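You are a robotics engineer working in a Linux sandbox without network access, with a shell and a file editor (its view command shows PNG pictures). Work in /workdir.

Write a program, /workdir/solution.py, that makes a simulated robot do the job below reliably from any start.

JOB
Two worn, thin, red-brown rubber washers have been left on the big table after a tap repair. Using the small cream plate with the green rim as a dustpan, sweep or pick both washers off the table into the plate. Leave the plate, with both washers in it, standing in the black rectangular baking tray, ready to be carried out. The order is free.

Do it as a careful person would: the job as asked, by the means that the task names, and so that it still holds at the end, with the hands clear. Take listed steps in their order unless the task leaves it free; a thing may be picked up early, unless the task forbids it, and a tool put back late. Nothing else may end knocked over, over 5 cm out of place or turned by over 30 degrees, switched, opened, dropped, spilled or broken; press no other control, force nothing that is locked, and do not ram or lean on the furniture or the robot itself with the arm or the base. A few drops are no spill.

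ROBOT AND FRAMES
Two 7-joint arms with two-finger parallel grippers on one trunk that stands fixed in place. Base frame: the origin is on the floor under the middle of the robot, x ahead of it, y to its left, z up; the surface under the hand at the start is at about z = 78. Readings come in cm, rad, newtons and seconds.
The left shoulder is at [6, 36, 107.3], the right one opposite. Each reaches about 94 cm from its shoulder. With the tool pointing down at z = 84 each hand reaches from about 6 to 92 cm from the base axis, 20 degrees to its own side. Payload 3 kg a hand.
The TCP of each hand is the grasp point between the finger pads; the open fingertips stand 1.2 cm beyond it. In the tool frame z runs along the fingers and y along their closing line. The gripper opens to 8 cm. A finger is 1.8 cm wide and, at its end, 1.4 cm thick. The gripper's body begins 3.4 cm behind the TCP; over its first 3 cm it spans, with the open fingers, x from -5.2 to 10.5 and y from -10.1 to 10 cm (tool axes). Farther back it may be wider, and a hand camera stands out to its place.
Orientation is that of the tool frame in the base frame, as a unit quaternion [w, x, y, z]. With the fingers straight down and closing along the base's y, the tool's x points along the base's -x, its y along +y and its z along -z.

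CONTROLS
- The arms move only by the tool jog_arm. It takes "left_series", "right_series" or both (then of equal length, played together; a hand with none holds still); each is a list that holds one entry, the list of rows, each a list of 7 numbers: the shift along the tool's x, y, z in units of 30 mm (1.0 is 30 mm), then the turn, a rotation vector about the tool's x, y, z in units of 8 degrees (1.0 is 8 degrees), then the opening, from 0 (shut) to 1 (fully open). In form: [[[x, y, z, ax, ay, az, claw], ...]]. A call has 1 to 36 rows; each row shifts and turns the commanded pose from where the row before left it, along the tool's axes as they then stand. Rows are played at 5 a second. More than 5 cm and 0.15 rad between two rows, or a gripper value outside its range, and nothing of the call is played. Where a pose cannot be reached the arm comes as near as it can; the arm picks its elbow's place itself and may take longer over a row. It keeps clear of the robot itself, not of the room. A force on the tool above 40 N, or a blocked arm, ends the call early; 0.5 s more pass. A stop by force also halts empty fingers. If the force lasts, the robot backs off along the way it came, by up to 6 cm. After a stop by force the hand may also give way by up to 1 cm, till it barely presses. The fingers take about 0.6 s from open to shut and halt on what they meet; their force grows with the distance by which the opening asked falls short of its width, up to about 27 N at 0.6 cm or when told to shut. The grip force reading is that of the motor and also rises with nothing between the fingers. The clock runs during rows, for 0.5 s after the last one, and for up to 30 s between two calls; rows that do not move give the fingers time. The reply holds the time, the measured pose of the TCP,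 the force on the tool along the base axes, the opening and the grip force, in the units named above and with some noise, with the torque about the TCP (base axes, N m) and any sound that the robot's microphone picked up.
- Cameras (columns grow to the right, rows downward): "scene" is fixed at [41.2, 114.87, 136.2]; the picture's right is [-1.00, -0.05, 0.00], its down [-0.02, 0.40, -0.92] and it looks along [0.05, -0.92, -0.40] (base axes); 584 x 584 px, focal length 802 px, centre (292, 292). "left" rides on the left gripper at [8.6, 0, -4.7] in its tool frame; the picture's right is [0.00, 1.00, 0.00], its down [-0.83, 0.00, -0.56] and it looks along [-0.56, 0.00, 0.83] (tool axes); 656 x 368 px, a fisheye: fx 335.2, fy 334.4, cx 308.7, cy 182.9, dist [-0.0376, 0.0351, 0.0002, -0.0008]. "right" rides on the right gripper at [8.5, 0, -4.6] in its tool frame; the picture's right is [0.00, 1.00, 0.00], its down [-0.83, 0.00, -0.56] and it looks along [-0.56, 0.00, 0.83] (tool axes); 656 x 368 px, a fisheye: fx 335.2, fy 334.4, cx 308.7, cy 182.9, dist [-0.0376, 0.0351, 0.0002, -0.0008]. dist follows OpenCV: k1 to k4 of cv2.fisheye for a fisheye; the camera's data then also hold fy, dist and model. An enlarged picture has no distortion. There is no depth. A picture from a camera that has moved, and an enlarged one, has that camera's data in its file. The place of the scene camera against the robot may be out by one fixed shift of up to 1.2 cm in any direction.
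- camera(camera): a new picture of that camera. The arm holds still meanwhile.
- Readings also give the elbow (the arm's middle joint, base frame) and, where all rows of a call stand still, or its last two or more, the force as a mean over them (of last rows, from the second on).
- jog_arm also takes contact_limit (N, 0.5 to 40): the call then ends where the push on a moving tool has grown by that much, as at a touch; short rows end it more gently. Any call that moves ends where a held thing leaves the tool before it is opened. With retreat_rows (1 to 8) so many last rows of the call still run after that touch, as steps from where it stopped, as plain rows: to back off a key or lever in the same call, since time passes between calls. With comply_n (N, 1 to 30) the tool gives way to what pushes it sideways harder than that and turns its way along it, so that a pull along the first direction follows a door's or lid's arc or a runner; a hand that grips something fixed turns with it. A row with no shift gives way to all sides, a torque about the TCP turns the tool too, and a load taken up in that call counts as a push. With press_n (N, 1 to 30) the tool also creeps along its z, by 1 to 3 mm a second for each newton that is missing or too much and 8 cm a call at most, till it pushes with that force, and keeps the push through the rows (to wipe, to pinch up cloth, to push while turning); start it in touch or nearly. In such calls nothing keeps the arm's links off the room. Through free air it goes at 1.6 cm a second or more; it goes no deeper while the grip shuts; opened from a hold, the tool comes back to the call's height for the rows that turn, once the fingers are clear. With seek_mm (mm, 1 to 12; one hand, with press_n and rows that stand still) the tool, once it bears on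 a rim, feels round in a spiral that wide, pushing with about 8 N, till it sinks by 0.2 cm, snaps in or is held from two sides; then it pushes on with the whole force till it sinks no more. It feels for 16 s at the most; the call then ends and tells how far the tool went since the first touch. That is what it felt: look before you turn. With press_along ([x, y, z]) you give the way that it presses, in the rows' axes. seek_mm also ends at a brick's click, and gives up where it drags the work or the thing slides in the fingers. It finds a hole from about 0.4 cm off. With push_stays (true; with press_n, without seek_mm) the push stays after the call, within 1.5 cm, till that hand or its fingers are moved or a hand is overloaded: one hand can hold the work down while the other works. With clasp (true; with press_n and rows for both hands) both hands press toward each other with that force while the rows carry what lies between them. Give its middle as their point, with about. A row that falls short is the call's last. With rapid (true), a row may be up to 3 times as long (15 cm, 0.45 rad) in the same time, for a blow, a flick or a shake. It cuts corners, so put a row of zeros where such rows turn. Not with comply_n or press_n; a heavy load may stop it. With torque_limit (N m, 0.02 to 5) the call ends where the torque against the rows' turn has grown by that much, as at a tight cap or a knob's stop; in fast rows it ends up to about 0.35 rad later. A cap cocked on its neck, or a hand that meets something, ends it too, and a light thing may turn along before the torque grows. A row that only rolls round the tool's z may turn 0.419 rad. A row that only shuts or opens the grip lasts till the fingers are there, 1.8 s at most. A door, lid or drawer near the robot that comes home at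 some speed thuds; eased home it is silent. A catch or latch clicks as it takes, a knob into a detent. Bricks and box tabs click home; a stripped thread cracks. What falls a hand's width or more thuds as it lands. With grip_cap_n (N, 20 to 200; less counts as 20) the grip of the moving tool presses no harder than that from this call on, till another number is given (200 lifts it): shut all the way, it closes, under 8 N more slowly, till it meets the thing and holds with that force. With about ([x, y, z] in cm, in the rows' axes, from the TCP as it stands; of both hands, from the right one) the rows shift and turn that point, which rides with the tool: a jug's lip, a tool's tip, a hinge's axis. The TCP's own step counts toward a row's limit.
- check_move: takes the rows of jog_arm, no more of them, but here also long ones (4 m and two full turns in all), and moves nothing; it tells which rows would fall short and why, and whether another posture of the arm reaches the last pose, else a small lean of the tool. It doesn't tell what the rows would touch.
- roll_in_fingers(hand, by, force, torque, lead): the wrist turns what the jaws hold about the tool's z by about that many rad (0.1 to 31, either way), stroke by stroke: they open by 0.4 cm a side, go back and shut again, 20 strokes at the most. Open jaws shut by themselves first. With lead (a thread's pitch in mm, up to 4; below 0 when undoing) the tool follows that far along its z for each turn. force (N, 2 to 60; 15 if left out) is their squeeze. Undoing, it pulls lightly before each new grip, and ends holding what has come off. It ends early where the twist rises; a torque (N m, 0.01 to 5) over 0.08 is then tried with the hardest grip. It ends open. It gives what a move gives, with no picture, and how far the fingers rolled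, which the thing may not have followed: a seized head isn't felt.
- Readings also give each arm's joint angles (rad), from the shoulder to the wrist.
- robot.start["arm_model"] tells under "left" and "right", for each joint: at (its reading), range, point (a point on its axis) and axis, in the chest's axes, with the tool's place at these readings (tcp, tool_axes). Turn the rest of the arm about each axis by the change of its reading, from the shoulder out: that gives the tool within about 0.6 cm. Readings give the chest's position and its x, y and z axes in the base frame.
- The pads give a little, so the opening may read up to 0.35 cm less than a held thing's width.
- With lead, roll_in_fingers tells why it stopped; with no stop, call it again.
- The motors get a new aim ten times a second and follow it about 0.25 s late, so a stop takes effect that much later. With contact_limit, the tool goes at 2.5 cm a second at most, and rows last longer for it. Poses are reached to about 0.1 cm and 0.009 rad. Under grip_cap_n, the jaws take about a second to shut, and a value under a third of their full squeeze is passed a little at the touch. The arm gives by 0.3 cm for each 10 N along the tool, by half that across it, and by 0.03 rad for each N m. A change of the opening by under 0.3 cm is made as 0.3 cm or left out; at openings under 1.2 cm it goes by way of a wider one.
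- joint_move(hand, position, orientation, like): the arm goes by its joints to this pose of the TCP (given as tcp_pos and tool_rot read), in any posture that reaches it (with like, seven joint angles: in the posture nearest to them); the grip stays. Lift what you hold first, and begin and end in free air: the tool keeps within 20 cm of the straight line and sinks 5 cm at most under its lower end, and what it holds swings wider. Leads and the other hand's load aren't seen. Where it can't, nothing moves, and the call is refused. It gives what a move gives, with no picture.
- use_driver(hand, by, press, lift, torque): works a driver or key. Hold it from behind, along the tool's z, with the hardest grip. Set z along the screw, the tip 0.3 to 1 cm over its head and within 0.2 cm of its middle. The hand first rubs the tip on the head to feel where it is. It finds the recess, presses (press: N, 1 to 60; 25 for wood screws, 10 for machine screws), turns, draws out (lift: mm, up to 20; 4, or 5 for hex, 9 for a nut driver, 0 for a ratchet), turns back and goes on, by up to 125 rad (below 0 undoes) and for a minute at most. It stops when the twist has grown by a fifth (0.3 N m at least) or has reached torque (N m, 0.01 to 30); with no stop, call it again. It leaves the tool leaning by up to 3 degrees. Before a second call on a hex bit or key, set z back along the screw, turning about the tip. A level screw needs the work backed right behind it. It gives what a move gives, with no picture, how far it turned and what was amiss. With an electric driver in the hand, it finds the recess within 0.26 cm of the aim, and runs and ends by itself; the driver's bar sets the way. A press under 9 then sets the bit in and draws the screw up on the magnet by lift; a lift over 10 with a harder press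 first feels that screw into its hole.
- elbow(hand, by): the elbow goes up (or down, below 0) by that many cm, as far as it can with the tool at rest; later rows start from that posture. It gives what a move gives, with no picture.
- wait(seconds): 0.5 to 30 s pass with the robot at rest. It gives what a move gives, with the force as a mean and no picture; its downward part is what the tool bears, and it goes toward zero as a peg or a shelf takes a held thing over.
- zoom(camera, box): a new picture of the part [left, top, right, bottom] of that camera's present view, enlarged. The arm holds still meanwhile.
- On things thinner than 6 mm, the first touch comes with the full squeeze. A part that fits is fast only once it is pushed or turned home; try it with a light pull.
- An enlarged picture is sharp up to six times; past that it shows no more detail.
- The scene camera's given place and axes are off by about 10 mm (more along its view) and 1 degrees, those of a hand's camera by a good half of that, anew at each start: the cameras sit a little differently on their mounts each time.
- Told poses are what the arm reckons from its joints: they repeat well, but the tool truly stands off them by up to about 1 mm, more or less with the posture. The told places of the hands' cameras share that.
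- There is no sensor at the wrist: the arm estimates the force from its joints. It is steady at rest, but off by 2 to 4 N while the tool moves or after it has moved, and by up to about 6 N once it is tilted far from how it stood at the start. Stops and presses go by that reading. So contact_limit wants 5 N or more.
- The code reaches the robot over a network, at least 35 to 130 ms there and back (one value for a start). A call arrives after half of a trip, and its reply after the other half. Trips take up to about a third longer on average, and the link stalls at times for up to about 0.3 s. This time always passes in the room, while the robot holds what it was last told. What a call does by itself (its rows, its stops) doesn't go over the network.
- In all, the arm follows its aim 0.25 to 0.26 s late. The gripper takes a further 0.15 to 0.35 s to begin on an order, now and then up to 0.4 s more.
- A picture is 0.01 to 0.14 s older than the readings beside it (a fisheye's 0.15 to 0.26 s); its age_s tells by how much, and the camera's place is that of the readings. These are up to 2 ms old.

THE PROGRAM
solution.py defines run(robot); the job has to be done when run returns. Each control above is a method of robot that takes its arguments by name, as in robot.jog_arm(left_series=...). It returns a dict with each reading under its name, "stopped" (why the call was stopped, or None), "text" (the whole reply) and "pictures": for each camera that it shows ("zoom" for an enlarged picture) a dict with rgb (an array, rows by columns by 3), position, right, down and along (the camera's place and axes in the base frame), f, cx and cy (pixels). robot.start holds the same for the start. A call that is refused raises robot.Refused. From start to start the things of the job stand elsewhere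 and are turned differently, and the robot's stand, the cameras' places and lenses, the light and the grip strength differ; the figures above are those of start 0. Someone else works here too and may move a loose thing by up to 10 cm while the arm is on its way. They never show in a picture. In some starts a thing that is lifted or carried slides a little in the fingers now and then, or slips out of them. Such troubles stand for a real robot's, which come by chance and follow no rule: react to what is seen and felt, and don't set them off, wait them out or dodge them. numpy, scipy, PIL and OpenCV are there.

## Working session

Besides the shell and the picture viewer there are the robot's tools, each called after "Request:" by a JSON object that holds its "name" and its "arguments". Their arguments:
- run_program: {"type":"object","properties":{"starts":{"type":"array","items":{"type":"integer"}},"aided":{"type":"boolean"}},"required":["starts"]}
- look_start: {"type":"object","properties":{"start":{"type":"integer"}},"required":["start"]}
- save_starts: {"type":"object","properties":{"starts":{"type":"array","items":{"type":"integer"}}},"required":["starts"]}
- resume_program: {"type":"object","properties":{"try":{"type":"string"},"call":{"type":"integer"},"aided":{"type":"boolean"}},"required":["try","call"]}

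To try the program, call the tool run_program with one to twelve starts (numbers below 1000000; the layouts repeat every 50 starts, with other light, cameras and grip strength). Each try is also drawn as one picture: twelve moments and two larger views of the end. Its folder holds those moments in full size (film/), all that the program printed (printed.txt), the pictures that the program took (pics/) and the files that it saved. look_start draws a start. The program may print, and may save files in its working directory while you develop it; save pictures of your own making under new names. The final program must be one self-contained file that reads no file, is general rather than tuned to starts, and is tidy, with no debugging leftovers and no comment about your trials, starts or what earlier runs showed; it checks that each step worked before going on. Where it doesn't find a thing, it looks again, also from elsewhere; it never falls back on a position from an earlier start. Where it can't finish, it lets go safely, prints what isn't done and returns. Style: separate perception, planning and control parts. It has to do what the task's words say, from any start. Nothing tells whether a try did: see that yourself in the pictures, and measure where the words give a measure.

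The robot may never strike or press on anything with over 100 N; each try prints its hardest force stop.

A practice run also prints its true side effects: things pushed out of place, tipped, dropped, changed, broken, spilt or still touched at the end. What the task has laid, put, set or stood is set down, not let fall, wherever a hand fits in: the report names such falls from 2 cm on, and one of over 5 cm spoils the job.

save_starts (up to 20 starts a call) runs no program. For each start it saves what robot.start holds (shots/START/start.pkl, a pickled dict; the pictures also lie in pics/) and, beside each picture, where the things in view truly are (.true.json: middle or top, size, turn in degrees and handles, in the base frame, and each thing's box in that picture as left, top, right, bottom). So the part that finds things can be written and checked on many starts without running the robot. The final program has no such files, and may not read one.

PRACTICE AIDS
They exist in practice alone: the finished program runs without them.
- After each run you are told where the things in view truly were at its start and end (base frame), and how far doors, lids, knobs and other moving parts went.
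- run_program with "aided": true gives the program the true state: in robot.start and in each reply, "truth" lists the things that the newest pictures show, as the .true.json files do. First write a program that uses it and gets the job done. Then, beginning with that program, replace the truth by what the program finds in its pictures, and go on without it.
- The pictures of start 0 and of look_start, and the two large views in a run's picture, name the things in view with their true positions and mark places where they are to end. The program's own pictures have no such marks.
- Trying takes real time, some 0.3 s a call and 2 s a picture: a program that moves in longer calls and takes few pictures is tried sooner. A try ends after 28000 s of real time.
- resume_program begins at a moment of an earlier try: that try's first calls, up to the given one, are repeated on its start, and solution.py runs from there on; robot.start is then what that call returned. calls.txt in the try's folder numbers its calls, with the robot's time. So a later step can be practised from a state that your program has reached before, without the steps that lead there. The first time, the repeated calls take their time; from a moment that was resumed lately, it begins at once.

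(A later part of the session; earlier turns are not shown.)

```bash
cd /workdir; ls; cat build.sh; wc -l src/*.py; cat src/a_head.py src/b_perception.py
```

```text
build.sh
dev
pics
runs
shots
solution.py
src
src_015
src_017
start0
cd /workdir; cat src/a_head.py src/b_perception.py src/c_plan.py src/d_control.py src/e_job.py > solution.py
[ "$1" = dev ] && cat dev/wrap.py >> solution.py
[ -n "$2" ] && cat dev/hack_$2.py >> solution.py
python -c "import solution" 2>&1 | tail -3; rm -f log.txt
  244 src/a_head.py
  340 src/b_perception.py
  314 src/c_plan.py
  123 src/d_control.py
  345 src/e_job.py
 1366 total
"""Pick both tap washers into the small plate and stand the plate in the baking tray.

The left hand does the work and looks with its own camera. It lays the washers in the
plate one by one. As it is too wide to pinch the plate level, it then hooks the plate's
lip, rolls the plate up a little on its foot, carries it low and rolls it down in the
tray. Before each part it looks how things stand, so a part that goes amiss is redone.

Lengths are in cm and angles in degrees, in the base frame.
"""
from contextlib import suppress
from dataclasses import dataclass, field, replace
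from itertools import product

import cv2
import numpy as np
from scipy.ndimage import gaussian_filter1d
from scipy.optimize import least_squares
from scipy.spatial.transform import Rotation

# The things. Heights count from a thing's underside.
TABLE_Z = 78.0
PLATE_RADIUS, PLATE_HEIGHT = 9.5, 2.4
PLATE_FOOT_RADIUS, PLATE_FLOOR = 5.2, 0.5
WELL_RADIUS, RIM_SLOPE = 6.3, 15.0
LIP_HEIGHT = 2.0                        # of the lip's underside
BAND_RADIUS, BAND_HEIGHT = 9.3, 2.2     # the green band on the lip
PLATE_PROFILE = ((0.0, PLATE_FLOOR), (4.7, PLATE_FLOOR), (5.5, 1.0), (6.5, 1.6), (8.0, 2.0), (PLATE_RADIUS, PLATE_HEIGHT))
TRAY_HALF = np.array([17.0, 13.0])
TRAY_HEIGHT, TRAY_FLOOR, TRAY_WALL = 2.5, 0.4, 0.5
TRAY_FLARE = 0.2                        # how far the walls lean out for each cm of height
WASHER_RADIUS, WASHER_HEIGHT, WASHER_COUNT = 1.2, 0.3, 2
LOW_HEIGHT, TALL_HEIGHT = 2.7, 55.0     # allowed for other things on the table

# The robot.
SHOULDER = np.array([6.0, 36.0, 107.3])
ARM_LENGTH = 71.9                       # from the shoulder to the wrist, stretched
WRIST_BEHIND, WRIST_BESIDE = 20.7, 8.8  # the wrist against the TCP and the tool's axis
FINGERTIP, FINGER_WIDTH, FINGER_THICKNESS, FULL_OPENING = 1.25, 1.8, 1.4, 8.0
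TOOL_DOWN = np.diag([-1.0, 1.0, -1.0])
WORK_MIDDLE, WORK_HALF = np.array([55.0, 20.0]), np.array([50.0, 75.0])
UP = np.array([0.0, 0.0, 1.0])


class Setback(Exception):
    """A step did not work out; the job may be taken up again after a new look."""


# --------------------------------------------------------------------------- geometry

def sin(angle):
    return np.sin(np.radians(angle))


def cos(angle):
    return np.cos(np.radians(angle))


def wrap(angle):
    return (angle + 180.0) % 360.0 - 180.0


def heading(angle):
    """Level unit vector(s) at this angle from the base's x."""
    return np.stack([cos(angle), sin(angle)], axis=-1)


def bearing(xy):
    """The direction in which the left shoulder sees this point."""
    dx, dy = np.asarray(xy)[:2] - SHOULDER[:2]
    return float(np.degrees(np.arctan2(dy, dx)))


def at_height(xy, z):
    xy = np.asarray(xy, float)
    return np.concatenate([xy, np.broadcast_to(np.asarray(z, float)[..., None], xy.shape[:-1] + (1,))], axis=-1)


def distance(a, b):
    return float(np.linalg.norm(np.asarray(a)[:2] - np.asarray(b)[:2]))


def finger_boxes(opening):
    """One finger as boxes (lowest and highest corner) in the tool frame; the other is its mirror image."""
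    half = opening / 2
    return np.array([[[-0.9, half, -0.8], [0.9, half + FINGER_THICKNESS, FINGERTIP]],
                     [[-1.0, half, -1.6], [1.0, half + 2.0, -0.8]],
                     [[-1.1, half, -3.4], [1.1, half + 2.7, -1.6]]])


@dataclass(frozen=True)
class Pose:
    """A pose of the TCP. With all angles zero the fingers point down and the camera faces ahead."""
    pos: np.ndarray
    yaw: float = 0.0    # where the camera faces; never wrapped, so it keeps track of the wrist's wind-up
    tilt: float = 0.0   # the fingers swing to the camera's left
    lean: float = 0.0   # the fingers swing the way the camera faces

    @property
    def axes(self):
        return Rotation.from_euler("ZXY", [self.yaw, self.tilt, -self.lean], degrees=True).as_matrix() @ TOOL_DOWN

    @staticmethod
    def from_reading(pos, quaternion, near_yaw):
        axes = Rotation.from_quat(np.roll(quaternion, -1)).as_matrix()
        yaw, tilt, pitch = Rotation.from_matrix(axes @ TOOL_DOWN).as_euler("ZXY", degrees=True)
        return Pose(np.array(pos, float), near_yaw + wrap(yaw - near_yaw), tilt, -pitch)

    def shifted(self, by):
        return replace(self, pos=self.pos + by)

    def with_z(self, z):
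        return replace(self, pos=at_height(self.pos[:2], z))

    def blend(self, other, share):
        return Pose(*(a + share * (b - a) for a, b in zip(vars(self).values(), vars(other).values())))

    def span(self, other):
        """Shift and turn on the way to the other pose."""
        turn = np.linalg.norm([other.yaw - self.yaw, other.tilt - self.tilt, other.lean - self.lean])
        return float(np.linalg.norm(other.pos - self.pos)), float(turn)


@dataclass(frozen=True, eq=False)
class Plate:
    xy: np.ndarray
    base: float     # height of the middle of its foot
    slope: tuple = (0.0, 0.0)   # the level part of its axis, which points downhill

    @property
    def axes(self):
        return Rotation.from_rotvec([-self.slope[1], self.slope[0], 0.0]).as_matrix()

    @property
    def band_centre(self):
        return at_height(self.xy, self.base) + BAND_HEIGHT * self.axes[:, 2]

    def band(self, angles, radius=BAND_RADIUS):
        """Points of the band in these directions from its middle."""
        return self.band_centre + radius * heading(angles) @ self.axes.T[:2]

    def swung(self, pivot, angle):
        """The sloping plate after its low side has sunk by this angle about the pivot."""
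        downhill = np.array(self.slope) / np.linalg.norm(self.slope)
        turn = Rotation.from_rotvec(angle * np.array([-downhill[1], downhill[0], 0.0]), degrees=True)
        foot = pivot + turn.apply(at_height(self.xy, self.base) - pivot)
        return Plate(foot[:2], foot[2], tuple(self.slope + np.radians(angle) * downhill))

    @property
    def is_level(self):
        return np.linalg.norm(self.slope) < sin(1.8)

    def surface(self, xy):
        """Height of the plate's upper face at this place."""
        offset = xy - self.xy
        return self.base + np.interp(np.linalg.norm(offset), *zip(*PLATE_PROFILE)) - offset @ self.slope


@dataclass(frozen=True, eq=False)
class Washer:
    xy: np.ndarray
    base: float


@dataclass(frozen=True)
class Tray:
    xy: np.ndarray
    yaw: float      # of the long side

    @property
    def axes(self):
        return np.array([heading(self.yaw), heading(self.yaw + 90.0)])

    def room_around(self, xy):
        """Distance from points to the nearest wall's inner face; negative outside."""
        local = (np.asarray(xy) - self.xy) @ self.axes.T
        spare = TRAY_HALF - TRAY_WALL - np.abs(local)
        return np.maximum(spare.min(axis=-1), 0.0) - np.linalg.norm(np.minimum(spare, 0.0), axis=-1)

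    def outline(self, spacing=0.5, spare_corner=0.0):
        """Points along the outer walls and their outward normals."""
        points, normals = [], []
        for axis in (0, 1):
            half = TRAY_HALF[1 - axis] - spare_corner
            run = np.linspace(-half, half, int(2 * half / spacing) + 1)[:, None] * self.axes[1 - axis]
            for normal in (self.axes[axis], -self.axes[axis]):
                points.append(self.xy + TRAY_HALF[axis] * normal + run)
                normals.append(np.broadcast_to(normal, run.shape))
        return np.vstack(points), np.vstack(normals)


@dataclass(frozen=True)
class Surroundings:
    table: np.ndarray   # corners of the cloth's outline
    low: np.ndarray     # points on low things that are not part of the job
    tall: np.ndarray    # points on tall ones

    def room_around(self, xy):
        """Distance from a point to the table's edge; negative outside."""
        return cv2.pointPolygonTest(np.float32(self.table), (float(xy[0]), float(xy[1])), True)


@dataclass
class Scene:
    """Where the things were last seen."""
    plate: Plate = None
    tray: Tray = None
    washers: list = field(default_factory=list)
    surroundings: Surroundings = None
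    missed_hooks: list = field(default_factory=list)    # directions from which the plate's lip was missed

    def is_in_plate(self, washer):
        return distance(washer.xy, self.plate.xy) < WELL_RADIUS

    def is_on_plate(self, washer):
        return distance(washer.xy, self.plate.xy) < PLATE_RADIUS and washer.base > self.plate.base + PLATE_FLOOR / 2

    @property
    def loose_washers(self):
        return [washer for washer in self.washers if not self.is_in_plate(washer)]

    @property
    def washers_missing(self):
        return WASHER_COUNT - sum(map(self.is_in_plate, self.washers))

    @property
    def plate_in_tray(self):
        return self.tray.room_around(self.plate.xy) > PLATE_RADIUS + 0.5

    @property
    def plate_is_perched(self):
        """Whether the plate leans on something or lies across the tray's wall."""
        outside = self.tray.room_around(self.plate.xy) < -PLATE_RADIUS
        return not (self.plate.is_level and (outside or self.plate_in_tray))

    def shortfalls(self):
        """What is not done yet, in words."""
        if self.plate is None or self.tray is None:
            return ["the plate and the tray are not both found, so no washer is picked up"]
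        wanting = {f"{self.washers_missing} of the {WASHER_COUNT} washers not in the plate": self.washers_missing > 0,
                   "the plate does not stand in the tray": self.plate_is_perched or not self.plate_in_tray}
        return [words for words, is_so in wanting.items() if is_so]

    def ground_at(self, xy):
        return TABLE_Z + TRAY_FLOOR * (self.tray is not None and self.tray.room_around(xy) > 0.0)


# ------------------------------------------------------------------------- perception

@dataclass(frozen=True)
class Camera:
    """A fisheye camera; the columns of `axes` are the picture's right, its down and the view."""
    pos: np.ndarray
    axes: np.ndarray
    focal: np.ndarray
    centre: np.ndarray
    dist: np.ndarray

    @staticmethod
    def of(picture):
        axes = Rotation.from_matrix(np.column_stack([picture[key] for key in ("right", "down", "along")])).as_matrix()
        return Camera(np.asarray(picture["position"], float), axes, np.array([picture["f"], picture["fy"]]),
                      np.array([picture["cx"], picture["cy"]]), np.asarray(picture["dist"], float))

    def remounted(self, mount):
        """The camera after a small shift and turn (six numbers) along its own axes."""
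        turn = Rotation.from_rotvec(mount[3:], degrees=True).as_matrix()
        return replace(self, pos=self.pos + self.axes @ mount[:3], axes=self.axes @ turn)

    def _bent(self, angle):
        return angle * np.polyval(np.append(self.dist[::-1], 1.0), angle ** 2)

    def pixels(self, points):
        local = (points - self.pos) @ self.axes
        aside = np.linalg.norm(local[..., :2], axis=-1, keepdims=True) + 1e-9
        angle = np.minimum(np.arctan2(aside, local[..., 2:]), 1.5)
        return self.centre + self.focal * self._bent(angle) * local[..., :2] / aside

    def on_plane(self, pixels, point, normal):
        """Where the pixels' rays meet the plane through this point."""
        flat = (pixels - self.centre) / self.focal
        bent = np.linalg.norm(flat, axis=-1, keepdims=True) + 1e-9
        angle = bent
        for _ in range(8):
            angle = angle * bent / self._bent(angle)
        rays = np.concatenate([np.sin(angle) * flat / bent, np.cos(angle)], axis=-1) @ self.axes.T
        return self.pos + rays * ((point - self.pos) @ normal / (rays @ normal))[..., None]


@dataclass(frozen=True)
class Shades:
    """Logarithmic brightness and hues, all relative to the tablecloth; NaN where nothing is seen."""
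    light: np.ndarray
    red: np.ndarray       # against green
    yellow: np.ndarray    # against blue

    @property
    def seen(self):
        return np.isfinite(self.light)

    @property
    def green(self):
        return np.minimum(-self.red, self.yellow - self.red / 2)

    @property
    def neutral(self):
        return np.hypot(self.red, self.yellow) < 0.25

    @property
    def cloth(self):
        return self.neutral & (self.light > -0.65)

    @property
    def black(self):
        return (np.abs(self.red) < 0.3) & (self.light < -0.65)

    @property
    def rubber(self):
        return (self.red > 0.35) & (self.yellow < 1.6 * self.red)


def log_shades(rgb):
    red, green, blue = np.moveaxis(np.log(rgb.astype(np.float32) + 6.0), -1, 0)
    return np.dstack([(red + green + blue) / 3, red - green, (red + green) / 2 - blue])


def cloth_shade(picture):
    """The usual shade of the pale parts of a picture that shows much of the table."""
    shades = log_shades(picture["rgb"]).reshape(-1, 3)
    pale = shades[np.hypot(shades[:, 1], shades[:, 2]) < 0.35]
    return np.median(pale[pale[:, 0] > np.percentile(pale[:, 0], 90) - 0.7], axis=0)


class View:
    """A picture of the hand's camera, with the fingers and the lens's dark corners left out."""

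    def __init__(self, picture, pose, opening, mount, cloth):
        self.told = Camera.of(picture)
        self.camera = self.told.remounted(mount)
        self.image = log_shades(picture["rgb"]) - cloth
        pixels = np.dstack(np.indices(self.image.shape[:2])[::-1])
        self.image[np.linalg.norm((pixels - self.told.centre) / self.told.focal, axis=-1) > 1.02] = np.nan
        for low, high in finger_boxes(opening):
            corners = np.array(list(product(*zip(low - 0.5, high + 0.5))))
            for finger in (corners, corners * (1, -1, 1)):
                self.leave_out(pose.pos + finger @ pose.axes.T)

    def leave_out(self, points):
        """Blanks the part of the picture that the body between these points covers."""
        hidden = np.zeros(self.image.shape[:2], np.uint8)
        cv2.fillConvexPoly(hidden, cv2.convexHull(np.int32(self.camera.pixels(points))), 1)
        self.image[hidden > 0] = np.nan

    def sample(self, points):
        """The shades at a two-dimensional array of points in the room."""
        where = self.camera.pixels(points).astype(np.float32)
        values = cv2.remap(self.image, where, None, cv2.INTER_LINEAR, borderValue=(np.nan,) * 3)
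        return Shades(*np.moveaxis(values, -1, 0))


def grid(centre, half, cell):
    """Level points, `cell` apart, in a square or oblong round the centre."""
    steps = [cell * np.arange(-count, count + 1) for count in np.int32(np.ceil(np.broadcast_to(half, 2) / cell))]
    return centre + np.stack(np.meshgrid(*steps, indexing="ij"), axis=-1)


def mean_under(stencil, values):
    """For each cell, the mean of the values under a stencil centred on it; NaN counts as zero."""
    weights = np.float32(stencil / stencil.sum())
    return cv2.filter2D(np.nan_to_num(np.float32(values)), -1, weights, borderType=cv2.BORDER_CONSTANT)


def ring(inner, outer, cell):
    radius = np.linalg.norm(grid(0.0, outer, cell), axis=-1)
    return (radius >= inner) & (radius <= outer)


def best_cell(score):
    return np.unravel_index(np.argmax(score), score.shape)


def refine(misfit, start, steps, tolerance):
    """The values near the start that fit best, with misfits past the tolerance discounted; and those misfits."""
    fit = least_squares(lambda by: misfit(start + by * steps), np.zeros(len(start)), loss="cauchy", f_scale=tolerance)
    return start + fit.x * steps, np.abs(fit.fun)


def green_ridge(shades, axis, cell):
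    """How much greener each sample is than its neighbours to both sides along this axis."""
    green = gaussian_filter1d(np.maximum(shades.green, -0.08), 0.08 / cell, axis)
    aside = round(0.45 / cell)
    return green - np.maximum(np.roll(green, aside, axis), np.roll(green, -aside, axis))


def band_pixels(view, plate, reach=0.8):
    """Pixels of the green band within reach of where this plate would have it.

    Also gives the share of the band's visible part on which it is found.
    """
    cell = 0.025
    offsets = np.arange(-reach - 0.5, reach + 0.5, cell)
    points = plate.band(np.arange(0.0, 360.0, 3.0), BAND_RADIUS + offsets[:, None, None])
    shades = view.sample(points)
    ridge = np.nan_to_num(green_ridge(shades, 0, cell)) * (np.abs(offsets) <= reach)[:, None]
    visible = shades.seen[np.abs(offsets) < 0.8].all(axis=0)
    found = visible & (ridge.max(axis=0) > 0.02)
    return view.camera.pixels(points[ridge.argmax(axis=0)[found], found]), found.sum() / max(visible.sum(), 1)


def band_misfit(camera, pixels, plate):
    centre = plate.band_centre
    return np.linalg.norm(camera.on_plane(pixels, centre, plate.axes[:, 2]) - centre, axis=-1) - BAND_RADIUS


def fit_plate(view, guess, level=True):
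    """The plate near the guess, if its band is seen and is round. Finding its slope wants all of it in view."""
    def plate_of(values):
        return Plate(values[:2], values[2], (0.0, 0.0) if level else tuple(values[3:]))

    values, steps = np.array([[*guess.xy, guess.base, *guess.slope], [1.0, 1.0, 1.0, 0.1, 0.1]])[:, :3 if level else 5]
    for reach in (1.6, 0.6) if level else (2.2, 1.6, 1.2, 0.6):
        pixels, share = band_pixels(view, plate_of(values), reach)
        if len(pixels) < (32 if level else 60):
            return None
        values, misfits = refine(lambda v: band_misfit(view.camera, pixels, plate_of(v)), values, steps, 0.15)
    is_round = share * np.mean(misfits < 0.15) > 0.6
    return plate_of(values) if is_round and abs(values[2] - guess.base) < 3.5 else None


def find_plate(view, level=True):
    """The plate, anywhere in view."""
    cell = 0.2
    xy = grid(WORK_MIDDLE, WORK_HALF, cell)
    shades = view.sample(at_height(xy, TABLE_Z + BAND_HEIGHT))
    ridge = np.clip(np.fmax(green_ridge(shades, 0, cell), green_ridge(shades, 1, cell)), 0.0, 0.06)
    score = mean_under(ring(BAND_RADIUS - 0.5, BAND_RADIUS + 0.5, cell), ridge) * mean_under(ring(0.0, 8.5, cell), shades.cloth)
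    return fit_plate(view, Plate(xy[best_cell(score)], TABLE_Z), level)


def fit_mount(views, plates):
    """The camera's shift and turn on its mount that makes these views of one plate agree.

    Gives the mount, the plate and the typical misfit that is left.
    """
    bands = [band_pixels(view, plate)[0] for view, plate in zip(views, plates)]

    def misfit(values):
        mount, plate = values[:6], Plate(values[6:8], values[8])
        errors = [band_misfit(view.told.remounted(mount), pixels, plate) for view, pixels in zip(views, bands)]
        return np.concatenate(errors + [0.15 * mount, [plate.base - TABLE_Z]])

    start = np.concatenate([np.zeros(6), plates[-1].xy, [TABLE_Z]])
    fit = least_squares(misfit, least_squares(misfit, start).x, loss="soft_l1", f_scale=0.05)
    return fit.x[:6], Plate(fit.x[6:8], fit.x[8]), float(np.percentile(np.abs(fit.fun), 75))


def droop(view, held_plate, grip):
    """By how many degrees the held plate's far edge hangs lower than it should; infinite if that edge is not seen."""
    downhill = np.degrees(np.arctan2(held_plate.slope[1], held_plate.slope[0]))
    far_edge, angles = downhill + np.arange(-40.0, 41.0, 2.0), np.arange(-8.0, 20.0, 0.1)
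    shades = view.sample(np.array([held_plate.swung(grip, angle).band(far_edge) for angle in angles]))
    # The band is greener and darker than the plate's face just inside it.
    bandlike = gaussian_filter1d(shades.green - 0.2 * shades.light, 2.0, axis=0)
    contrast = np.median(np.nan_to_num(bandlike[:-10] - bandlike[10:]), axis=1)
    return angles[contrast.argmax()] if contrast.max() > 0.07 else np.inf


def find_washers(view, base, centre=WORK_MIDDLE, half=WORK_HALF):
    """Red-brown discs of a washer's size that lie at this height on plain ground."""
    cell = 0.12
    xy = grid(centre, np.add(half, 2.5), cell)
    shades = view.sample(at_height(xy, base + WASHER_HEIGHT))
    rubber = shades.rubber
    around = ring(WASHER_RADIUS + 0.45, WASHER_RADIUS + 1.0, cell)
    plain = np.maximum(mean_under(around, shades.cloth) + 0.6 * mean_under(around, shades.black), mean_under(around, shades.black))
    score = mean_under(ring(0.6, WASHER_RADIUS - 0.15, cell), rubber) * plain
    washers = []
    while score.max() > 0.75:
        spot = peak = xy[best_cell(score)]
        for _ in range(2):
            spot = xy[rubber & (np.linalg.norm(xy - spot, axis=-1) < WASHER_RADIUS + 0.35)].mean(axis=0)
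        washers.append(Washer(spot, base))
        score[np.linalg.norm(xy - peak, axis=-1) < 1.8] = 0.0
    return washers


def settled(view, washer, scene):
    """The washer, moved along the line of sight onto what it lies on."""
    sight = at_height(washer.xy, washer.base + WASHER_HEIGHT) - view.camera.pos

    def lying_at(base):
        return Washer(view.camera.pos[:2] + sight[:2] * (base + WASHER_HEIGHT - view.camera.pos[2]) / sight[2], base)

    on_plate = washer
    for _ in range(6):
        on_plate = lying_at((on_plate.base + scene.plate.surface(on_plate.xy)) / 2)
    return on_plate if distance(on_plate.xy, scene.plate.xy) < PLATE_RADIUS else lying_at(scene.ground_at(washer.xy))


def fit_tray(view, guess):
    """The tray near the guess, from the places where its black walls end against the cloth.

    Also gives the share of its outline that is seen to fit.
    """
    tray, cell = guess, 0.1
    for reach in (3.5, 2.2):
        edge, normal = tray.outline(spacing=1.0, spare_corner=2.0)
        # A wall that faces the camera ends at its foot, the others at their top.
        facing = np.sum((view.camera.pos[:2] - edge) * normal, axis=1) > TRAY_FLARE * (view.camera.pos[2] - TABLE_Z)
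        offsets = np.arange(-reach, reach, cell)
        points = edge + (offsets[:, None] - facing * TRAY_FLARE * TRAY_HEIGHT)[..., None] * normal
        shades = view.sample(at_height(points, TABLE_Z + ~facing * TRAY_HEIGHT))
        span = np.arange(-8, 9)[:, None]
        step = mean_under(span < 0, shades.black) + mean_under(span > 0, shades.cloth)
        found = step.max(axis=0) > 1.8
        walls, sides = (edge + offsets[step.argmax(axis=0), None] * normal)[found], normal[found] @ tray.axes.T
        if np.abs(sides).sum(axis=0).min() < 8:
            return guess, 0.0

        def misfit(values):
            local = (walls - values[:2]) @ Tray(values[:2], values[2]).axes.T
            return np.sum(local * sides, axis=1) - np.abs(sides) @ TRAY_HALF
        values, misfits = refine(misfit, np.append(tray.xy, tray.yaw), (1.0, 1.0, 4.0), 0.3)
        tray = Tray(values[:2], values[2])
    return tray, np.sum(misfits < 0.7) / len(edge)


def guess_tray(view):
    """The likeliest place of a black oblong of the tray's size with cloth around it, if there is one."""
    cell = 1.0
    xy = grid(WORK_MIDDLE, WORK_HALF + TRAY_HALF[0], cell)
    shades = view.sample(at_height(xy, TABLE_Z + TRAY_HEIGHT / 2))
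    offsets = grid(0.0, np.linalg.norm(TRAY_HALF) + 4.0, cell)
    best, guess = 0.25, None
    for yaw in range(0, 180, 6):
        room = Tray(np.zeros(2), yaw).room_around(offsets)
        inside, around = (room > 0.0) & (room < 3.0), (room < -1.0) & (room > -3.5)
        score = mean_under(inside, shades.black) * mean_under(around, shades.cloth)
        if score.max() > best:
            best, guess = score.max(), Tray(xy[best_cell(score)], yaw)
    return guess


def tray_mismatch(view, tray, held_plate):
    """The area near the camera, past the held plate, on which the view contradicts this place of the tray."""
    outline = held_plate.band(np.arange(0.0, 360.0, 5.0), PLATE_RADIUS + 0.8)
    view.leave_out(np.vstack([outline + 0.6 * held_plate.axes[:, 2], outline - 0.8 * held_plate.axes[:, 2]]))
    cell, reach, foot = 0.5, 32.0, view.camera.pos[:2]
    xy = grid(foot, reach, cell)
    shades = view.sample(at_height(xy, TABLE_Z))
    at_wall_height = xy + (foot - xy) * TRAY_HEIGHT / (view.camera.pos[2] - TABLE_Z)
    room = np.maximum(tray.room_around(xy), tray.room_around(at_wall_height))
    bare = (room > 0.8) & shades.neutral & (shades.light > -0.35)
    covered = (room < -2.0) & (room > -9.0) & shades.black & (shades.light < -1.0)
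    return np.sum((bare | covered) & (np.linalg.norm(xy - foot, axis=-1) < reach)) * cell ** 2


def find_surroundings(views, tray, plate):
    """The table's outline and the other things on it. Small or black ones count as low, the rest as tall."""
    cell = 0.4
    xy = grid(WORK_MIDDLE, WORK_HALF, cell)
    maps = [view.sample(at_height(xy, TABLE_Z + LOW_HEIGHT / 2)) for view in views]

    def outlines(mask, narrowest):
        mask = cv2.morphologyEx(np.uint8(mask), cv2.MORPH_OPEN, np.uint8(ring(0.0, narrowest / 2, cell)))
        return cv2.findContours(mask, cv2.RETR_EXTERNAL, cv2.CHAIN_APPROX_NONE)[0]

    def points(outline):
        return xy[tuple(outline[:, 0, ::-1].T)]

    cloths = [max(found, key=cv2.contourArea) for shades in maps if (found := outlines(shades.cloth & (shades.red < 0.08), 4.0))]
    under_tray = outlines(tray.room_around(xy) > 0.0, 4.0)
    hull = cv2.convexHull(np.vstack([*cloths, *under_tray]))
    table = cv2.fillConvexPoly(np.zeros(xy.shape[:2], np.uint8), hull, 1)
    inland = cv2.erode(table, np.uint8(ring(0.0, 3.0, cell))) > 0
    unknown = (tray.room_around(xy) < -2.5) & (np.linalg.norm(xy - plate.xy, axis=-1) > PLATE_RADIUS + 2.5)
    low, tall = [np.empty((0, 3))], [np.empty((0, 3))]
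    for shades in maps:
        other = unknown & shades.seen & ~shades.cloth & ~shades.rubber
        for outline in outlines(other & inland, 1.2):
            low += [at_height(points(outline)[::2], TABLE_Z + z) for z in (LOW_HEIGHT / 2, LOW_HEIGHT)]
        for outline in outlines(other & ~shades.neutral & ~shades.black, 6.0):
            if inland[tuple(outline[:, 0, ::-1].T)].any():
                tall += [at_height(points(outline)[::5], TABLE_Z + z) for z in np.arange(4.0, TALL_HEIGHT, 5.0)]
    return Surroundings(points(hull), np.vstack(low), np.vstack(tall))
```

```bash
cd /workdir; cat src/c_plan.py src/d_control.py
```

```text
# --------------------------------------------------------------------------- planning

LOOK_HEIGHT, CARRY_HEIGHT = 3.2, 3.5
HOOK_TILT, HOOK_OPENING = 4.5, 6.5
ROLL_UP = ((3.0, 7.0), (6.0, 11.0), (10.0, 19.0), (15.0, 27.0), (20.0, 33.0))   # the plate's roll, the hand's tilt
WASHER_OPENING, RELEASE_OPENING = 4.2, 2.8
TOO_COSTLY = 300.0      # a plan of this cost touches something or is out of reach
BODY_BOXES = np.array([[[-5.2, 0.0, -10.0], [3.2, 10.2, -3.4]],
                       [[0.0, 0.0, -10.0], [10.5, 2.2, -3.4]],
                       [[-9.0, 0.0, -28.0], [9.0, 9.0, -10.0]]])


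def hand_gap(pose, opening, points):
    """Least distance from the points to the hand, taken as a few boxes in the tool frame."""
    boxes = np.concatenate([finger_boxes(opening), BODY_BOXES])
    local = (points - pose.pos) @ pose.axes
    local[:, 1] = np.abs(local[:, 1])
    outside = np.maximum(np.maximum(boxes[:, None, 0] - local, local - boxes[:, None, 1]), 0.0)
    return float(np.linalg.norm(outside, axis=-1).min(initial=np.inf))


def level_gap(xy, points):
    return float(np.linalg.norm(points[:, :2] - xy, axis=1).min(initial=np.inf))


def circle(xy, radius, z, spacing=0.5):
    angles = np.linspace(0.0, 360.0, int(2 * np.pi * radius / spacing) + 1, endpoint=False)
    return at_height(xy + radius * heading(angles), z)


def low_points(scene, xy, leave_out=()):
    """Points near this place on the low things that the hand could run into."""
    edge, normal = scene.tray.outline()
    points = [scene.surroundings.low] + [at_height(edge - inset * normal, TABLE_Z + TRAY_HEIGHT) for inset in (0.0, TRAY_WALL)]
    points += [circle(washer.xy, WASHER_RADIUS, washer.base + WASHER_HEIGHT) for washer in scene.washers if washer not in leave_out]
    if scene.plate not in leave_out:
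        points += [circle(scene.plate.xy, radius, scene.plate.base + z) for radius, z in PLATE_PROFILE[2:]]
    points = np.vstack(points)
    return points[np.linalg.norm(points[:, :2] - xy, axis=1) < 25.0]


def crowding(gap, enough):
    """Cost of a clearance: nothing from `enough` on, steep towards a touch."""
    return 400.0 * max(0.0, 1.0 - gap / enough) ** 2


def tall_crowding(scene, pose):
    return crowding(hand_gap(pose, FULL_OPENING, scene.surroundings.tall), 8.0)


def stretch(pose):
    """Least distance from the shoulder to the wrist with the hand in this pose."""
    x, y, z = (SHOULDER - pose.pos) @ pose.axes
    return np.hypot(np.hypot(x, y) - WRIST_BESIDE, z + WRIST_BEHIND)


def strain(pose):
    """Cost of a wound-up or straightened wrist and of a cramped or stretched arm."""
    reach, ahead = stretch(pose), bearing(pose.pos)
    outward = np.degrees(np.arcsin(pose.axes[:2, 2] @ heading(ahead)))
    straightened = max(0.0, outward - np.interp(distance(pose.pos, SHOULDER), (55.0, 70.0, 78.0), (11.0, 22.0, 33.0)))
    return (((pose.yaw - ahead + 30.0) / 35.0) ** 2 + (straightened / 3.0) ** 2 + (max(0.0, 34.0 - reach) / 4.0) ** 2
            + max(0.0, reach - ARM_LENGTH + 6.0) ** 2 + 3.0 * crowding(ARM_LENGTH - reach, 1.5))


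def view_pose(xy, height, turn=0.0):
    """A pose, fingers down, whose camera looks at this point of the table from the shoulder's side of it."""
    ahead = bearing(xy)
    spot = xy - (0.55 * (height + 4.7) - 8.6) * heading(ahead + turn) - 4.0 * abs(sin(turn)) * heading(ahead)
    pose = Pose(at_height(spot, TABLE_Z + height), ahead + turn)
    while stretch(pose) > ARM_LENGTH - 3.0:
        pose = pose.shifted(at_height(-heading(bearing(pose.pos)), 0.0))
    return pose


@dataclass(frozen=True)
class LipHold:
    """A way to hold the plate: one finger in its well, the other's pad hooked under its lip."""
    plate: Plate
    yaw: float
    side: int       # +1: the hand is on the camera's right of the plate

    @property
    def outward(self):
        return heading(self.yaw - 90.0 * self.side)

    def _pose(self, radius, height, tilt):
        return Pose(at_height(self.plate.xy + radius * self.outward, self.plate.base + height), self.yaw, self.side * tilt)

    def _beside(self, pad, opening, tilt, lift):
        """The pose and opening with the outer pad this far from the plate's middle and its tip this high."""
        height = lift + FINGERTIP * cos(tilt) + (opening / 2 + FINGER_THICKNESS) * sin(tilt)
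        return self._pose(pad - opening / 2 * cos(tilt) + (height - LIP_HEIGHT) * sin(tilt), height, tilt), opening

    def _rolled(self, roll, tilt):
        """The fingers are shut on the plate, which stands on the far edge of its foot."""
        along = PLATE_FOOT_RADIUS + np.interp(roll + tilt, (11.0, 17.5, 29.0, 52.0), (7.2, 7.0, 6.7, 6.55))
        above = np.interp(roll + tilt, (11.0, 29.0, 43.0), (1.43, 1.36, 1.25))
        return self._pose(along * cos(roll) - above * sin(roll) - PLATE_FOOT_RADIUS, along * sin(roll) + above * cos(roll), tilt)

    def on_ground(self, base):
        return replace(self, plate=replace(self.plate, base=base))

    def straddle(self):
        """The outer fingertip stands on the ground beside the lip."""
        return self._beside(10.2, HOOK_OPENING, HOOK_TILT, 0.0)[0]

    def slide_in(self):
        """The outer fingertip, pressed on the ground, brings the top of its pad under the lip."""
        return [self._beside(pad, HOOK_OPENING, HOOK_TILT, -0.15)[0] for pad in (10.2, 8.7)]

    def close_in(self):
        """Poses, each with its opening, that ease the lip up and slide the plate up to the inner finger."""
        return [self._beside(8.7, HOOK_OPENING, HOOK_TILT, 0.25), self.pushed()._beside(8.45, 3.4, 6.0, 0.32)]

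    def pushed(self):
        """The hold as it is once the fingers have closed in."""
        return replace(self, plate=replace(self.plate, xy=self.plate.xy - 1.3 * self.outward))

    def roll_up(self):
        return [self._rolled(*stage) for stage in ROLL_UP]

    def aloft(self):
        return self.on_ground(TABLE_Z + CARRY_HEIGHT).roll_up()[-1]

    def plate_aloft(self):
        roll = ROLL_UP[-1][0]
        xy = self.plate.xy - PLATE_FOOT_RADIUS * (1.0 - cos(roll)) * self.outward
        return Plate(xy, TABLE_Z + CARRY_HEIGHT + PLATE_FOOT_RADIUS * sin(roll), tuple(-np.radians(roll) * self.outward))

    def taken_along(self, pose, scene):
        """The hold that lets the plate straight down from this pose of the hand."""
        turned = replace(self, yaw=pose.yaw)
        xy = self.plate.xy + (pose.pos - turned.aloft().pos)[:2]
        return replace(turned, plate=Plate(xy, scene.ground_at(xy)))

    def roll_down(self):
        return self.roll_up()[:2:-1]

    def unhook(self):
        """Poses, each with its opening, that let the lip down and take the pad out from under it."""
        return [(self._rolled(10.0, 19.0), 1.5), (self._rolled(7.0, 13.0), 2.1), (self._rolled(3.5, 7.5), 2.8),
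                self._beside(9.0, 4.4, 5.0, 0.3), self._beside(10.2, HOOK_OPENING, 5.0, 0.3)]

    def strain(self):
        return (strain(self.straddle()) + strain(self.aloft())) / 2


@dataclass(frozen=True)
class PlateMove:
    pickup: LipHold
    landing: LipHold
    bow: float      # how far the way bends to the left

    def way(self, shares):
        """The holds at these shares of the way."""
        start, end = self.pickup, self.landing
        chord = end.plate.xy - start.plate.xy
        left = np.array([-chord[1], chord[0]]) / max(np.linalg.norm(chord), 1.0)
        return [LipHold(Plate(start.plate.xy + share * chord + self.bow * sin(180.0 * share) * left, TABLE_Z),
                        start.yaw + share * (end.yaw - start.yaw), start.side) for share in shares]

    def outline(self):
        """The main poses of the whole move."""
        down = self.pickup.straddle()
        return [down.shifted(12.0 * UP), down, *(hold.aloft() for hold in self.way(np.linspace(0.0, 1.0, 5))),
                *self.landing.roll_down(), self.landing.straddle()]


def lip_holds(plate, sides=(1, -1)):
    return [LipHold(plate, bearing(plate.xy) + turn, side) for side in sides for turn in range(-150, 91, 10)]


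def cheapest(candidates, cost, count):
    """The best candidates, each after its cost."""
    return sorted(((cost(candidate), candidate) for candidate in candidates), key=lambda pair: pair[0])[:count]


def plan_pickups(scene, side):
    points = low_points(scene, scene.plate.xy, leave_out=(scene.plate,))
    beside = points[np.linalg.norm(points[:, :2] - scene.plate.xy, axis=1) > PLATE_RADIUS - 1.0]

    def cost(hold):
        stages = [(hold.straddle(), HOOK_OPENING), *hold.close_in(), (hold.pushed().roll_up()[-1], 0.5)]
        gap = min(hand_gap(pose, opening, points) for pose, opening in stages)
        footing = scene.surroundings.room_around(hold.plate.xy + 11.0 * hold.outward)
        shoved = max(0.0, PLATE_RADIUS + 0.5 - level_gap(hold.pushed().plate.xy, beside))
        missed = sum(40.0 * max(0.0, 1.0 - distance(hold.outward, outward) / 0.5) for outward in scene.missed_hooks)
        return (hold.strain() + crowding(gap, 1.2) + crowding(footing, 4.0) + 6.0 * shoved ** 2 + missed
                + tall_crowding(scene, hold.straddle()) + tall_crowding(scene, hold.aloft()))
    return cheapest(lip_holds(scene.plate, [side]), cost, 6)


def plan_landings(scene, side):
    tray = scene.tray
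    spots = [tray.xy + np.array(offset) @ tray.axes for offset in product((-4.5, -2.0, 0.0, 2.0, 4.5), (-0.8, 0.0, 0.8))]
    washers = np.array([washer.xy for washer in scene.loose_washers]).reshape(-1, 2)

    def cost(hold):
        xy = hold.plate.xy
        room = crowding(tray.room_around(xy) - PLATE_RADIUS, 2.4) + crowding(tray.room_around(xy + 12.3 * hold.outward), 1.2)
        return hold.strain() + room + 0.5 * distance(xy, tray.xy) + crowding(level_gap(xy, washers), PLATE_RADIUS + 3.0)
    holds = [hold for xy in spots for hold in lip_holds(Plate(xy, TABLE_Z + TRAY_FLOOR), [side])]
    return cheapest(holds, cost, 6)


def way_cost(scene, move):
    """The plate keeps over the table and off tall things, and goes round low ones where it can."""
    around = scene.surroundings
    spots = [hold.plate.xy for hold in move.way(np.linspace(0.1, 0.9, 9))]
    over_low = max(0.0, PLATE_RADIUS + 1.0 - min(level_gap(xy, around.low) for xy in spots))
    return ((move.bow / 3.0) ** 2 + over_low ** 2 + crowding(min(map(around.room_around, spots)), PLATE_RADIUS)
            + crowding(min(level_gap(xy, around.tall) for xy in spots) - PLATE_RADIUS, 6.0))


def plan_plate_moves(scene):
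    """Ways to bring the plate into the tray, best first."""
    rated = []
    for side in (1, -1):
        pickups, landings = plan_pickups(scene, side), plan_landings(scene, side)
        bows = [PlateMove(pickups[0][1], landings[0][1], bow) for bow in range(-12, 13, 2)]
        bow = min(bows, key=lambda move: way_cost(scene, move)).bow
        for (first, pickup), (last, landing) in product(pickups, landings):
            move = PlateMove(pickup, landing, bow)
            passing = max(tall_crowding(scene, hold.aloft()) for hold in move.way((0.25, 0.5, 0.75, 1.0)))
            rated.append((first + last + passing + abs(landing.yaw - pickup.yaw) / 40.0, move))
    return [move for _, move in sorted(rated, key=lambda pair: pair[0])]


def plan_refuge(scene, move, share):
    """The share of the way, near this one, at which a drooping plate can be let down on free ground."""
    def is_free(hold):
        discs = ((hold.plate.xy, PLATE_RADIUS), (hold.plate.xy + 12.0 * hold.outward, 1.0))
        return all(scene.tray.room_around(xy) < -radius - 3.0 and level_gap(xy, scene.surroundings.low) > radius + 0.5 for xy, radius in discs)

    here = move.way([share])[0]
    if scene.tray.room_around(here.plate.xy - 8.0 * here.outward) > 0.0:
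        return 1.0
    shares = np.arange(share, 0.0, -0.04)
    return next((share for share, hold in zip(shares, move.way(shares)) if is_free(hold)), 0.0)


def plan_drag(scene):
    """The pose of the shut fingers in the well of a perched plate, and the shift that brings it onto flat ground."""
    plate, tray, around = scene.plate, scene.tray, scene.surroundings
    downhill = np.array(plate.slope) / max(np.linalg.norm(plate.slope), sin(3.0))
    inward = tray.room_around(plate.xy + 2.0 * downhill) > 0.0

    def spot_cost(xy):
        from_wall = (tray.room_around(xy) if inward else -tray.room_around(xy) - TRAY_WALL) - PLATE_RADIUS
        return (distance(xy, plate.xy) - 0.5 * downhill @ (xy - plate.xy) + crowding(from_wall, 2.2)
                + (not inward) * (crowding(around.room_around(xy), PLATE_RADIUS) + crowding(level_gap(xy, around.low), PLATE_RADIUS + 1.5)))
    spots = [plate.xy + far * heading(angle) for far in np.arange(1.5, 14.0) for angle in range(0, 360, 10)]
    shift = cheapest(spots, spot_cost, 1)[0][1] - plate.xy
    ahead = np.degrees(np.arctan2(shift[1], shift[0]))
    washers = np.vstack([np.empty((0, 3))] + [circle(washer.xy, WASHER_RADIUS, 0.0) for washer in scene.washers])
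    poses = [Pose(at_height(xy, plate.surface(xy) + FINGERTIP), bearing(xy) + turn) for turn in range(-110, 61, 10)
             for xy in plate.xy + 3.0 * heading(ahead + np.arange(-60, 61, 10))]

    def pose_cost(pose):
        gap = hand_gap(pose.with_z(FINGERTIP), 0.0, washers)
        return strain(pose) + strain(pose.shifted(at_height(shift, 0.0))) + crowding(gap, 0.5) - 10.0 * heading(ahead) @ (pose.pos[:2] - plate.xy)
    return cheapest(poses, pose_cost, 1)[0][1], at_height(shift + 1.2 * heading(ahead), 0.0)


def tips_at(spot, yaw, lean):
    """The pose with the fingertips flat on this point of a ground that slopes as the fingers lean."""
    pose = Pose(spot, yaw, lean=lean)
    return pose.shifted(-FINGERTIP * pose.axes[:, 2])


def reaching_poses(spot, leans):
    """Poses with the fingertips on level ground at this point. Leaning ones reach farther and stand on an edge."""
    ahead = bearing(spot)
    poses = [tips_at(spot, ahead + turn, 0.0) for turn in range(-130, 71, 10)]
    for lean, turn in product(leans, range(-45, 46, 15)):
        onto_edge = at_height(0.3 * FINGER_WIDTH * heading(ahead + turn), FINGER_WIDTH / 2 * sin(lean))
        poses.append(tips_at(spot + onto_edge, ahead + turn, lean))
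    return poses


def plan_washer_grasp(scene, washer):
    """The cost and the pose with the fingertips on the ground on both sides of the washer."""
    spot, ahead = at_height(washer.xy, washer.base), bearing(washer.xy)
    if scene.is_on_plate(washer):
        dx, dy = washer.xy - scene.plate.xy
        yaws = ahead + wrap(np.degrees(np.arctan2(dy, dx)) + np.array([0.0, 180.0]) - ahead + 30.0) - 30.0
        poses = [tips_at(spot, yaws[0], RIM_SLOPE), tips_at(spot, yaws[1], -RIM_SLOPE)]
        points = low_points(scene, washer.xy, leave_out=(washer, scene.plate))
    else:
        poses = reaching_poses(spot, leans=(12.0, 20.0))
        points = low_points(scene, washer.xy, leave_out=(washer,))

    def cost(pose):
        return strain(pose) + abs(pose.lean) + crowding(hand_gap(pose, WASHER_OPENING, points), 1.5) + tall_crowding(scene, pose)
    return cheapest(poses, cost, 1)[0]


def plan_washer_drop(scene, hold):
    """The cost and the pose that lays a held washer on a free part of the plate's floor, clear of this hold's finger."""
    plate = scene.plate
    points = low_points(scene, plate.xy)
    wanted = plate.xy - 1.0 * hold.outward + np.outer((1.7, -1.7), heading(hold.yaw))
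    spots = [*wanted, *circle(plate.xy, 2.4, 0.0, spacing=1.5)[:, :2], plate.xy]

    def cost(candidate):
        xy, pose = candidate
        gap = min(hand_gap(pose, RELEASE_OPENING, points), level_gap(xy, points) - WASHER_RADIUS)
        return strain(pose) + pose.lean + crowding(gap, 0.8) + tall_crowding(scene, pose) + 6.0 * level_gap(xy, wanted) ** 2
    candidates = [(xy, pose) for xy in spots for pose in reaching_poses(at_height(xy, plate.base + PLATE_FLOOR), leans=(10.0,))]
    least, (_, pose) = cheapest(candidates, cost, 1)[0]
    return least, pose


# ---------------------------------------------------------------------------- control

class Hand:
    """Moves one hand through poses by jog rows and keeps its latest readings."""

    MAX_ROWS, ROW_CM, ROW_DEGREES = 36, 3.0, 8.0
    FREE, CAREFUL, SLOW, FEELING = (3.5, 7.0), (1.6, 3.5), (0.4, 1.5), (0.1, 1.0)   # cm and degrees a row
    TOUCH_N, BUMP_N, FIRM_N = 6.0, 12.0, 20.0

    def __init__(self, robot, side):
        self.robot, self.side = robot, side
        self.aim = Pose(np.zeros(3))
        self._read(robot.start)
        self.aim = self.pose
        self.asked_opening = min(self.opening, FULL_OPENING)

    def _read(self, reply):
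        self.pose = Pose.from_reading(reply[f"{self.side}_tcp_pos"], reply[f"{self.side}_tool_rot"], self.aim.yaw)
        self.opening = reply[f"{self.side}_opening"]
        self.wrist_bend = reply[f"{self.side}_joint angles"][5]

    def _steps(self, path, pace, ease):
        """Cuts the path into poses that lie one row apart."""
        poses = [self.aim] + list(path)
        rows = [max(shift / pace[0], turn / pace[1], 1e-6) for shift, turn in map(Pose.span, poses, poses[1:])]
        marks = np.concatenate([[0.0], np.cumsum(rows)])
        share = np.linspace(0.0, 1.0, int(np.ceil(marks[-1] * (1.5 if ease else 1.0))) + 1)[1:]
        if ease:
            share = share * share * (3.0 - 2.0 * share)
        places = np.interp(share * marks[-1], marks, np.arange(len(poses)))
        legs = np.minimum(places.astype(int), len(rows) - 1)
        return [poses[leg].blend(poses[leg + 1], place - leg) for leg, place in zip(legs, places)]

    def _series(self, steps, openings):
        rows = []
        for a, b, opening in zip([self.aim] + steps, steps, openings):
            shift = a.axes.T @ (b.pos - a.pos) / self.ROW_CM
            turn = Rotation.from_matrix(a.axes.T @ b.axes).as_rotvec(degrees=True) / self.ROW_DEGREES
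            rows.append([*map(float, shift), *map(float, turn), float(opening / FULL_OPENING)])
        return {f"{self.side}_series": [rows]}

    def _play(self, steps, openings=None, limit=None):
        """Returns what kept the hand from reaching the last step, or None."""
        options = {"contact_limit": limit} if limit else {}
        openings = np.full(len(steps), self.asked_opening) if openings is None else np.asarray(openings)
        for part in np.array_split(np.arange(len(steps)), -(-len(steps) // self.MAX_ROWS)):
            chunk = [steps[i] for i in part]
            reply = self.robot.jog_arm(**self._series(chunk, openings[part]), **options)
            self.aim = chunk[-1]
            self._read(reply)
            is_cut_short = reply["stopped"] and openings[part[-1]] != self.asked_opening
            self.asked_opening = min(self.opening, FULL_OPENING) if is_cut_short else openings[part[-1]]
            if reply["stopped"] or "out of reach" in reply["text"]:
                shift, turn = self.pose.span(self.aim)
                self.aim = self.pose
                if reply["stopped"] or shift > 0.5 or turn > 3.0:
                    return reply["stopped"] or "a pose is out of the arm's reach"
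        return None

    def _insist(self, steps, openings=None, limit=None):
        trouble = self._play(steps, openings, limit)
        if trouble:
            raise Setback(trouble)

    @property
    def is_holding(self):
        return self.asked_opening == 0.0 and self.opening > 0.2

    @property
    def has_lost_hold(self):
        return self.asked_opening == 0.0 and not self.is_holding

    def can_follow(self, path):
        for stride in (8.0, 14.0, 25.0, 50.0):
            steps = [a.blend(b, (i + 1) / count) for a, b in zip([self.aim] + path, path)
                     for count in [int(max(a.span(b)[0] / stride, a.span(b)[1] / (2 * stride))) + 1] for i in range(count)]
            if len(steps) <= self.MAX_ROWS:
                break
        return "fall short" not in self.robot.check_move(**self._series(steps, [self.asked_opening] * len(steps)))["text"]

    def move(self, *path, pace=FREE, limit=None):
        """Follows the path; with a limit, it gives up at a push of that many newtons."""
        self._insist(self._steps(path, pace, ease=not limit), limit=limit)

    def feel_way(self, *path):
        """Follows the path carefully; returns whether it got through without a bump."""
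        return self._play(self._steps(path, self.CAREFUL, ease=False), limit=self.BUMP_N) is None

    def move_while_opening(self, stages, limit=None):
        """Goes through (pose, opening) stages with the arm and the fingers in step."""
        shares = np.linspace(0.0, 1.0, 7)[1:]
        legs = list(zip([(self.aim, self.opening)] + stages, stages))
        self._insist([a.blend(b, share) for (a, _), (b, _) in legs for share in shares],
                     [a + share * (b - a) for (_, a), (_, b) in legs for share in shares], limit)

    def set_opening(self, opening):
        if opening != self.asked_opening:
            self._insist([self.aim], [opening])
            self.settle()

    def feel_down(self, expected, beyond=0.7):
        """Sinks until it touches; returns by how much that was above the expected pose, or None without a touch."""
        for height, pace in ((0.7, self.SLOW), (-beyond, self.FEELING)):
            self.settle()
            if self._play(self._steps([expected.shifted(height * UP)], pace, ease=False), limit=self.TOUCH_N):
                return self.pose.pos[2] - expected.pos[2]
        return None

    def settle(self):
        self._read(self.robot.wait(seconds=0.5))

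    def picture(self):
        """A picture taken at rest. Later rows count from the measured place, so small errors do not add up."""
        self.settle()
        self.aim = replace(self.aim, pos=self.pose.pos)
        return self.robot.camera(camera=self.side)["pictures"][self.side]

    def bend_wrist(self):
        """Lowers the elbow if the wrist is nearly straight, for there the arm presses hard and feels badly."""
        if self.wrist_bend < 0.35:
            self._read(self.robot.elbow(hand=self.side, by=-6.0))
```

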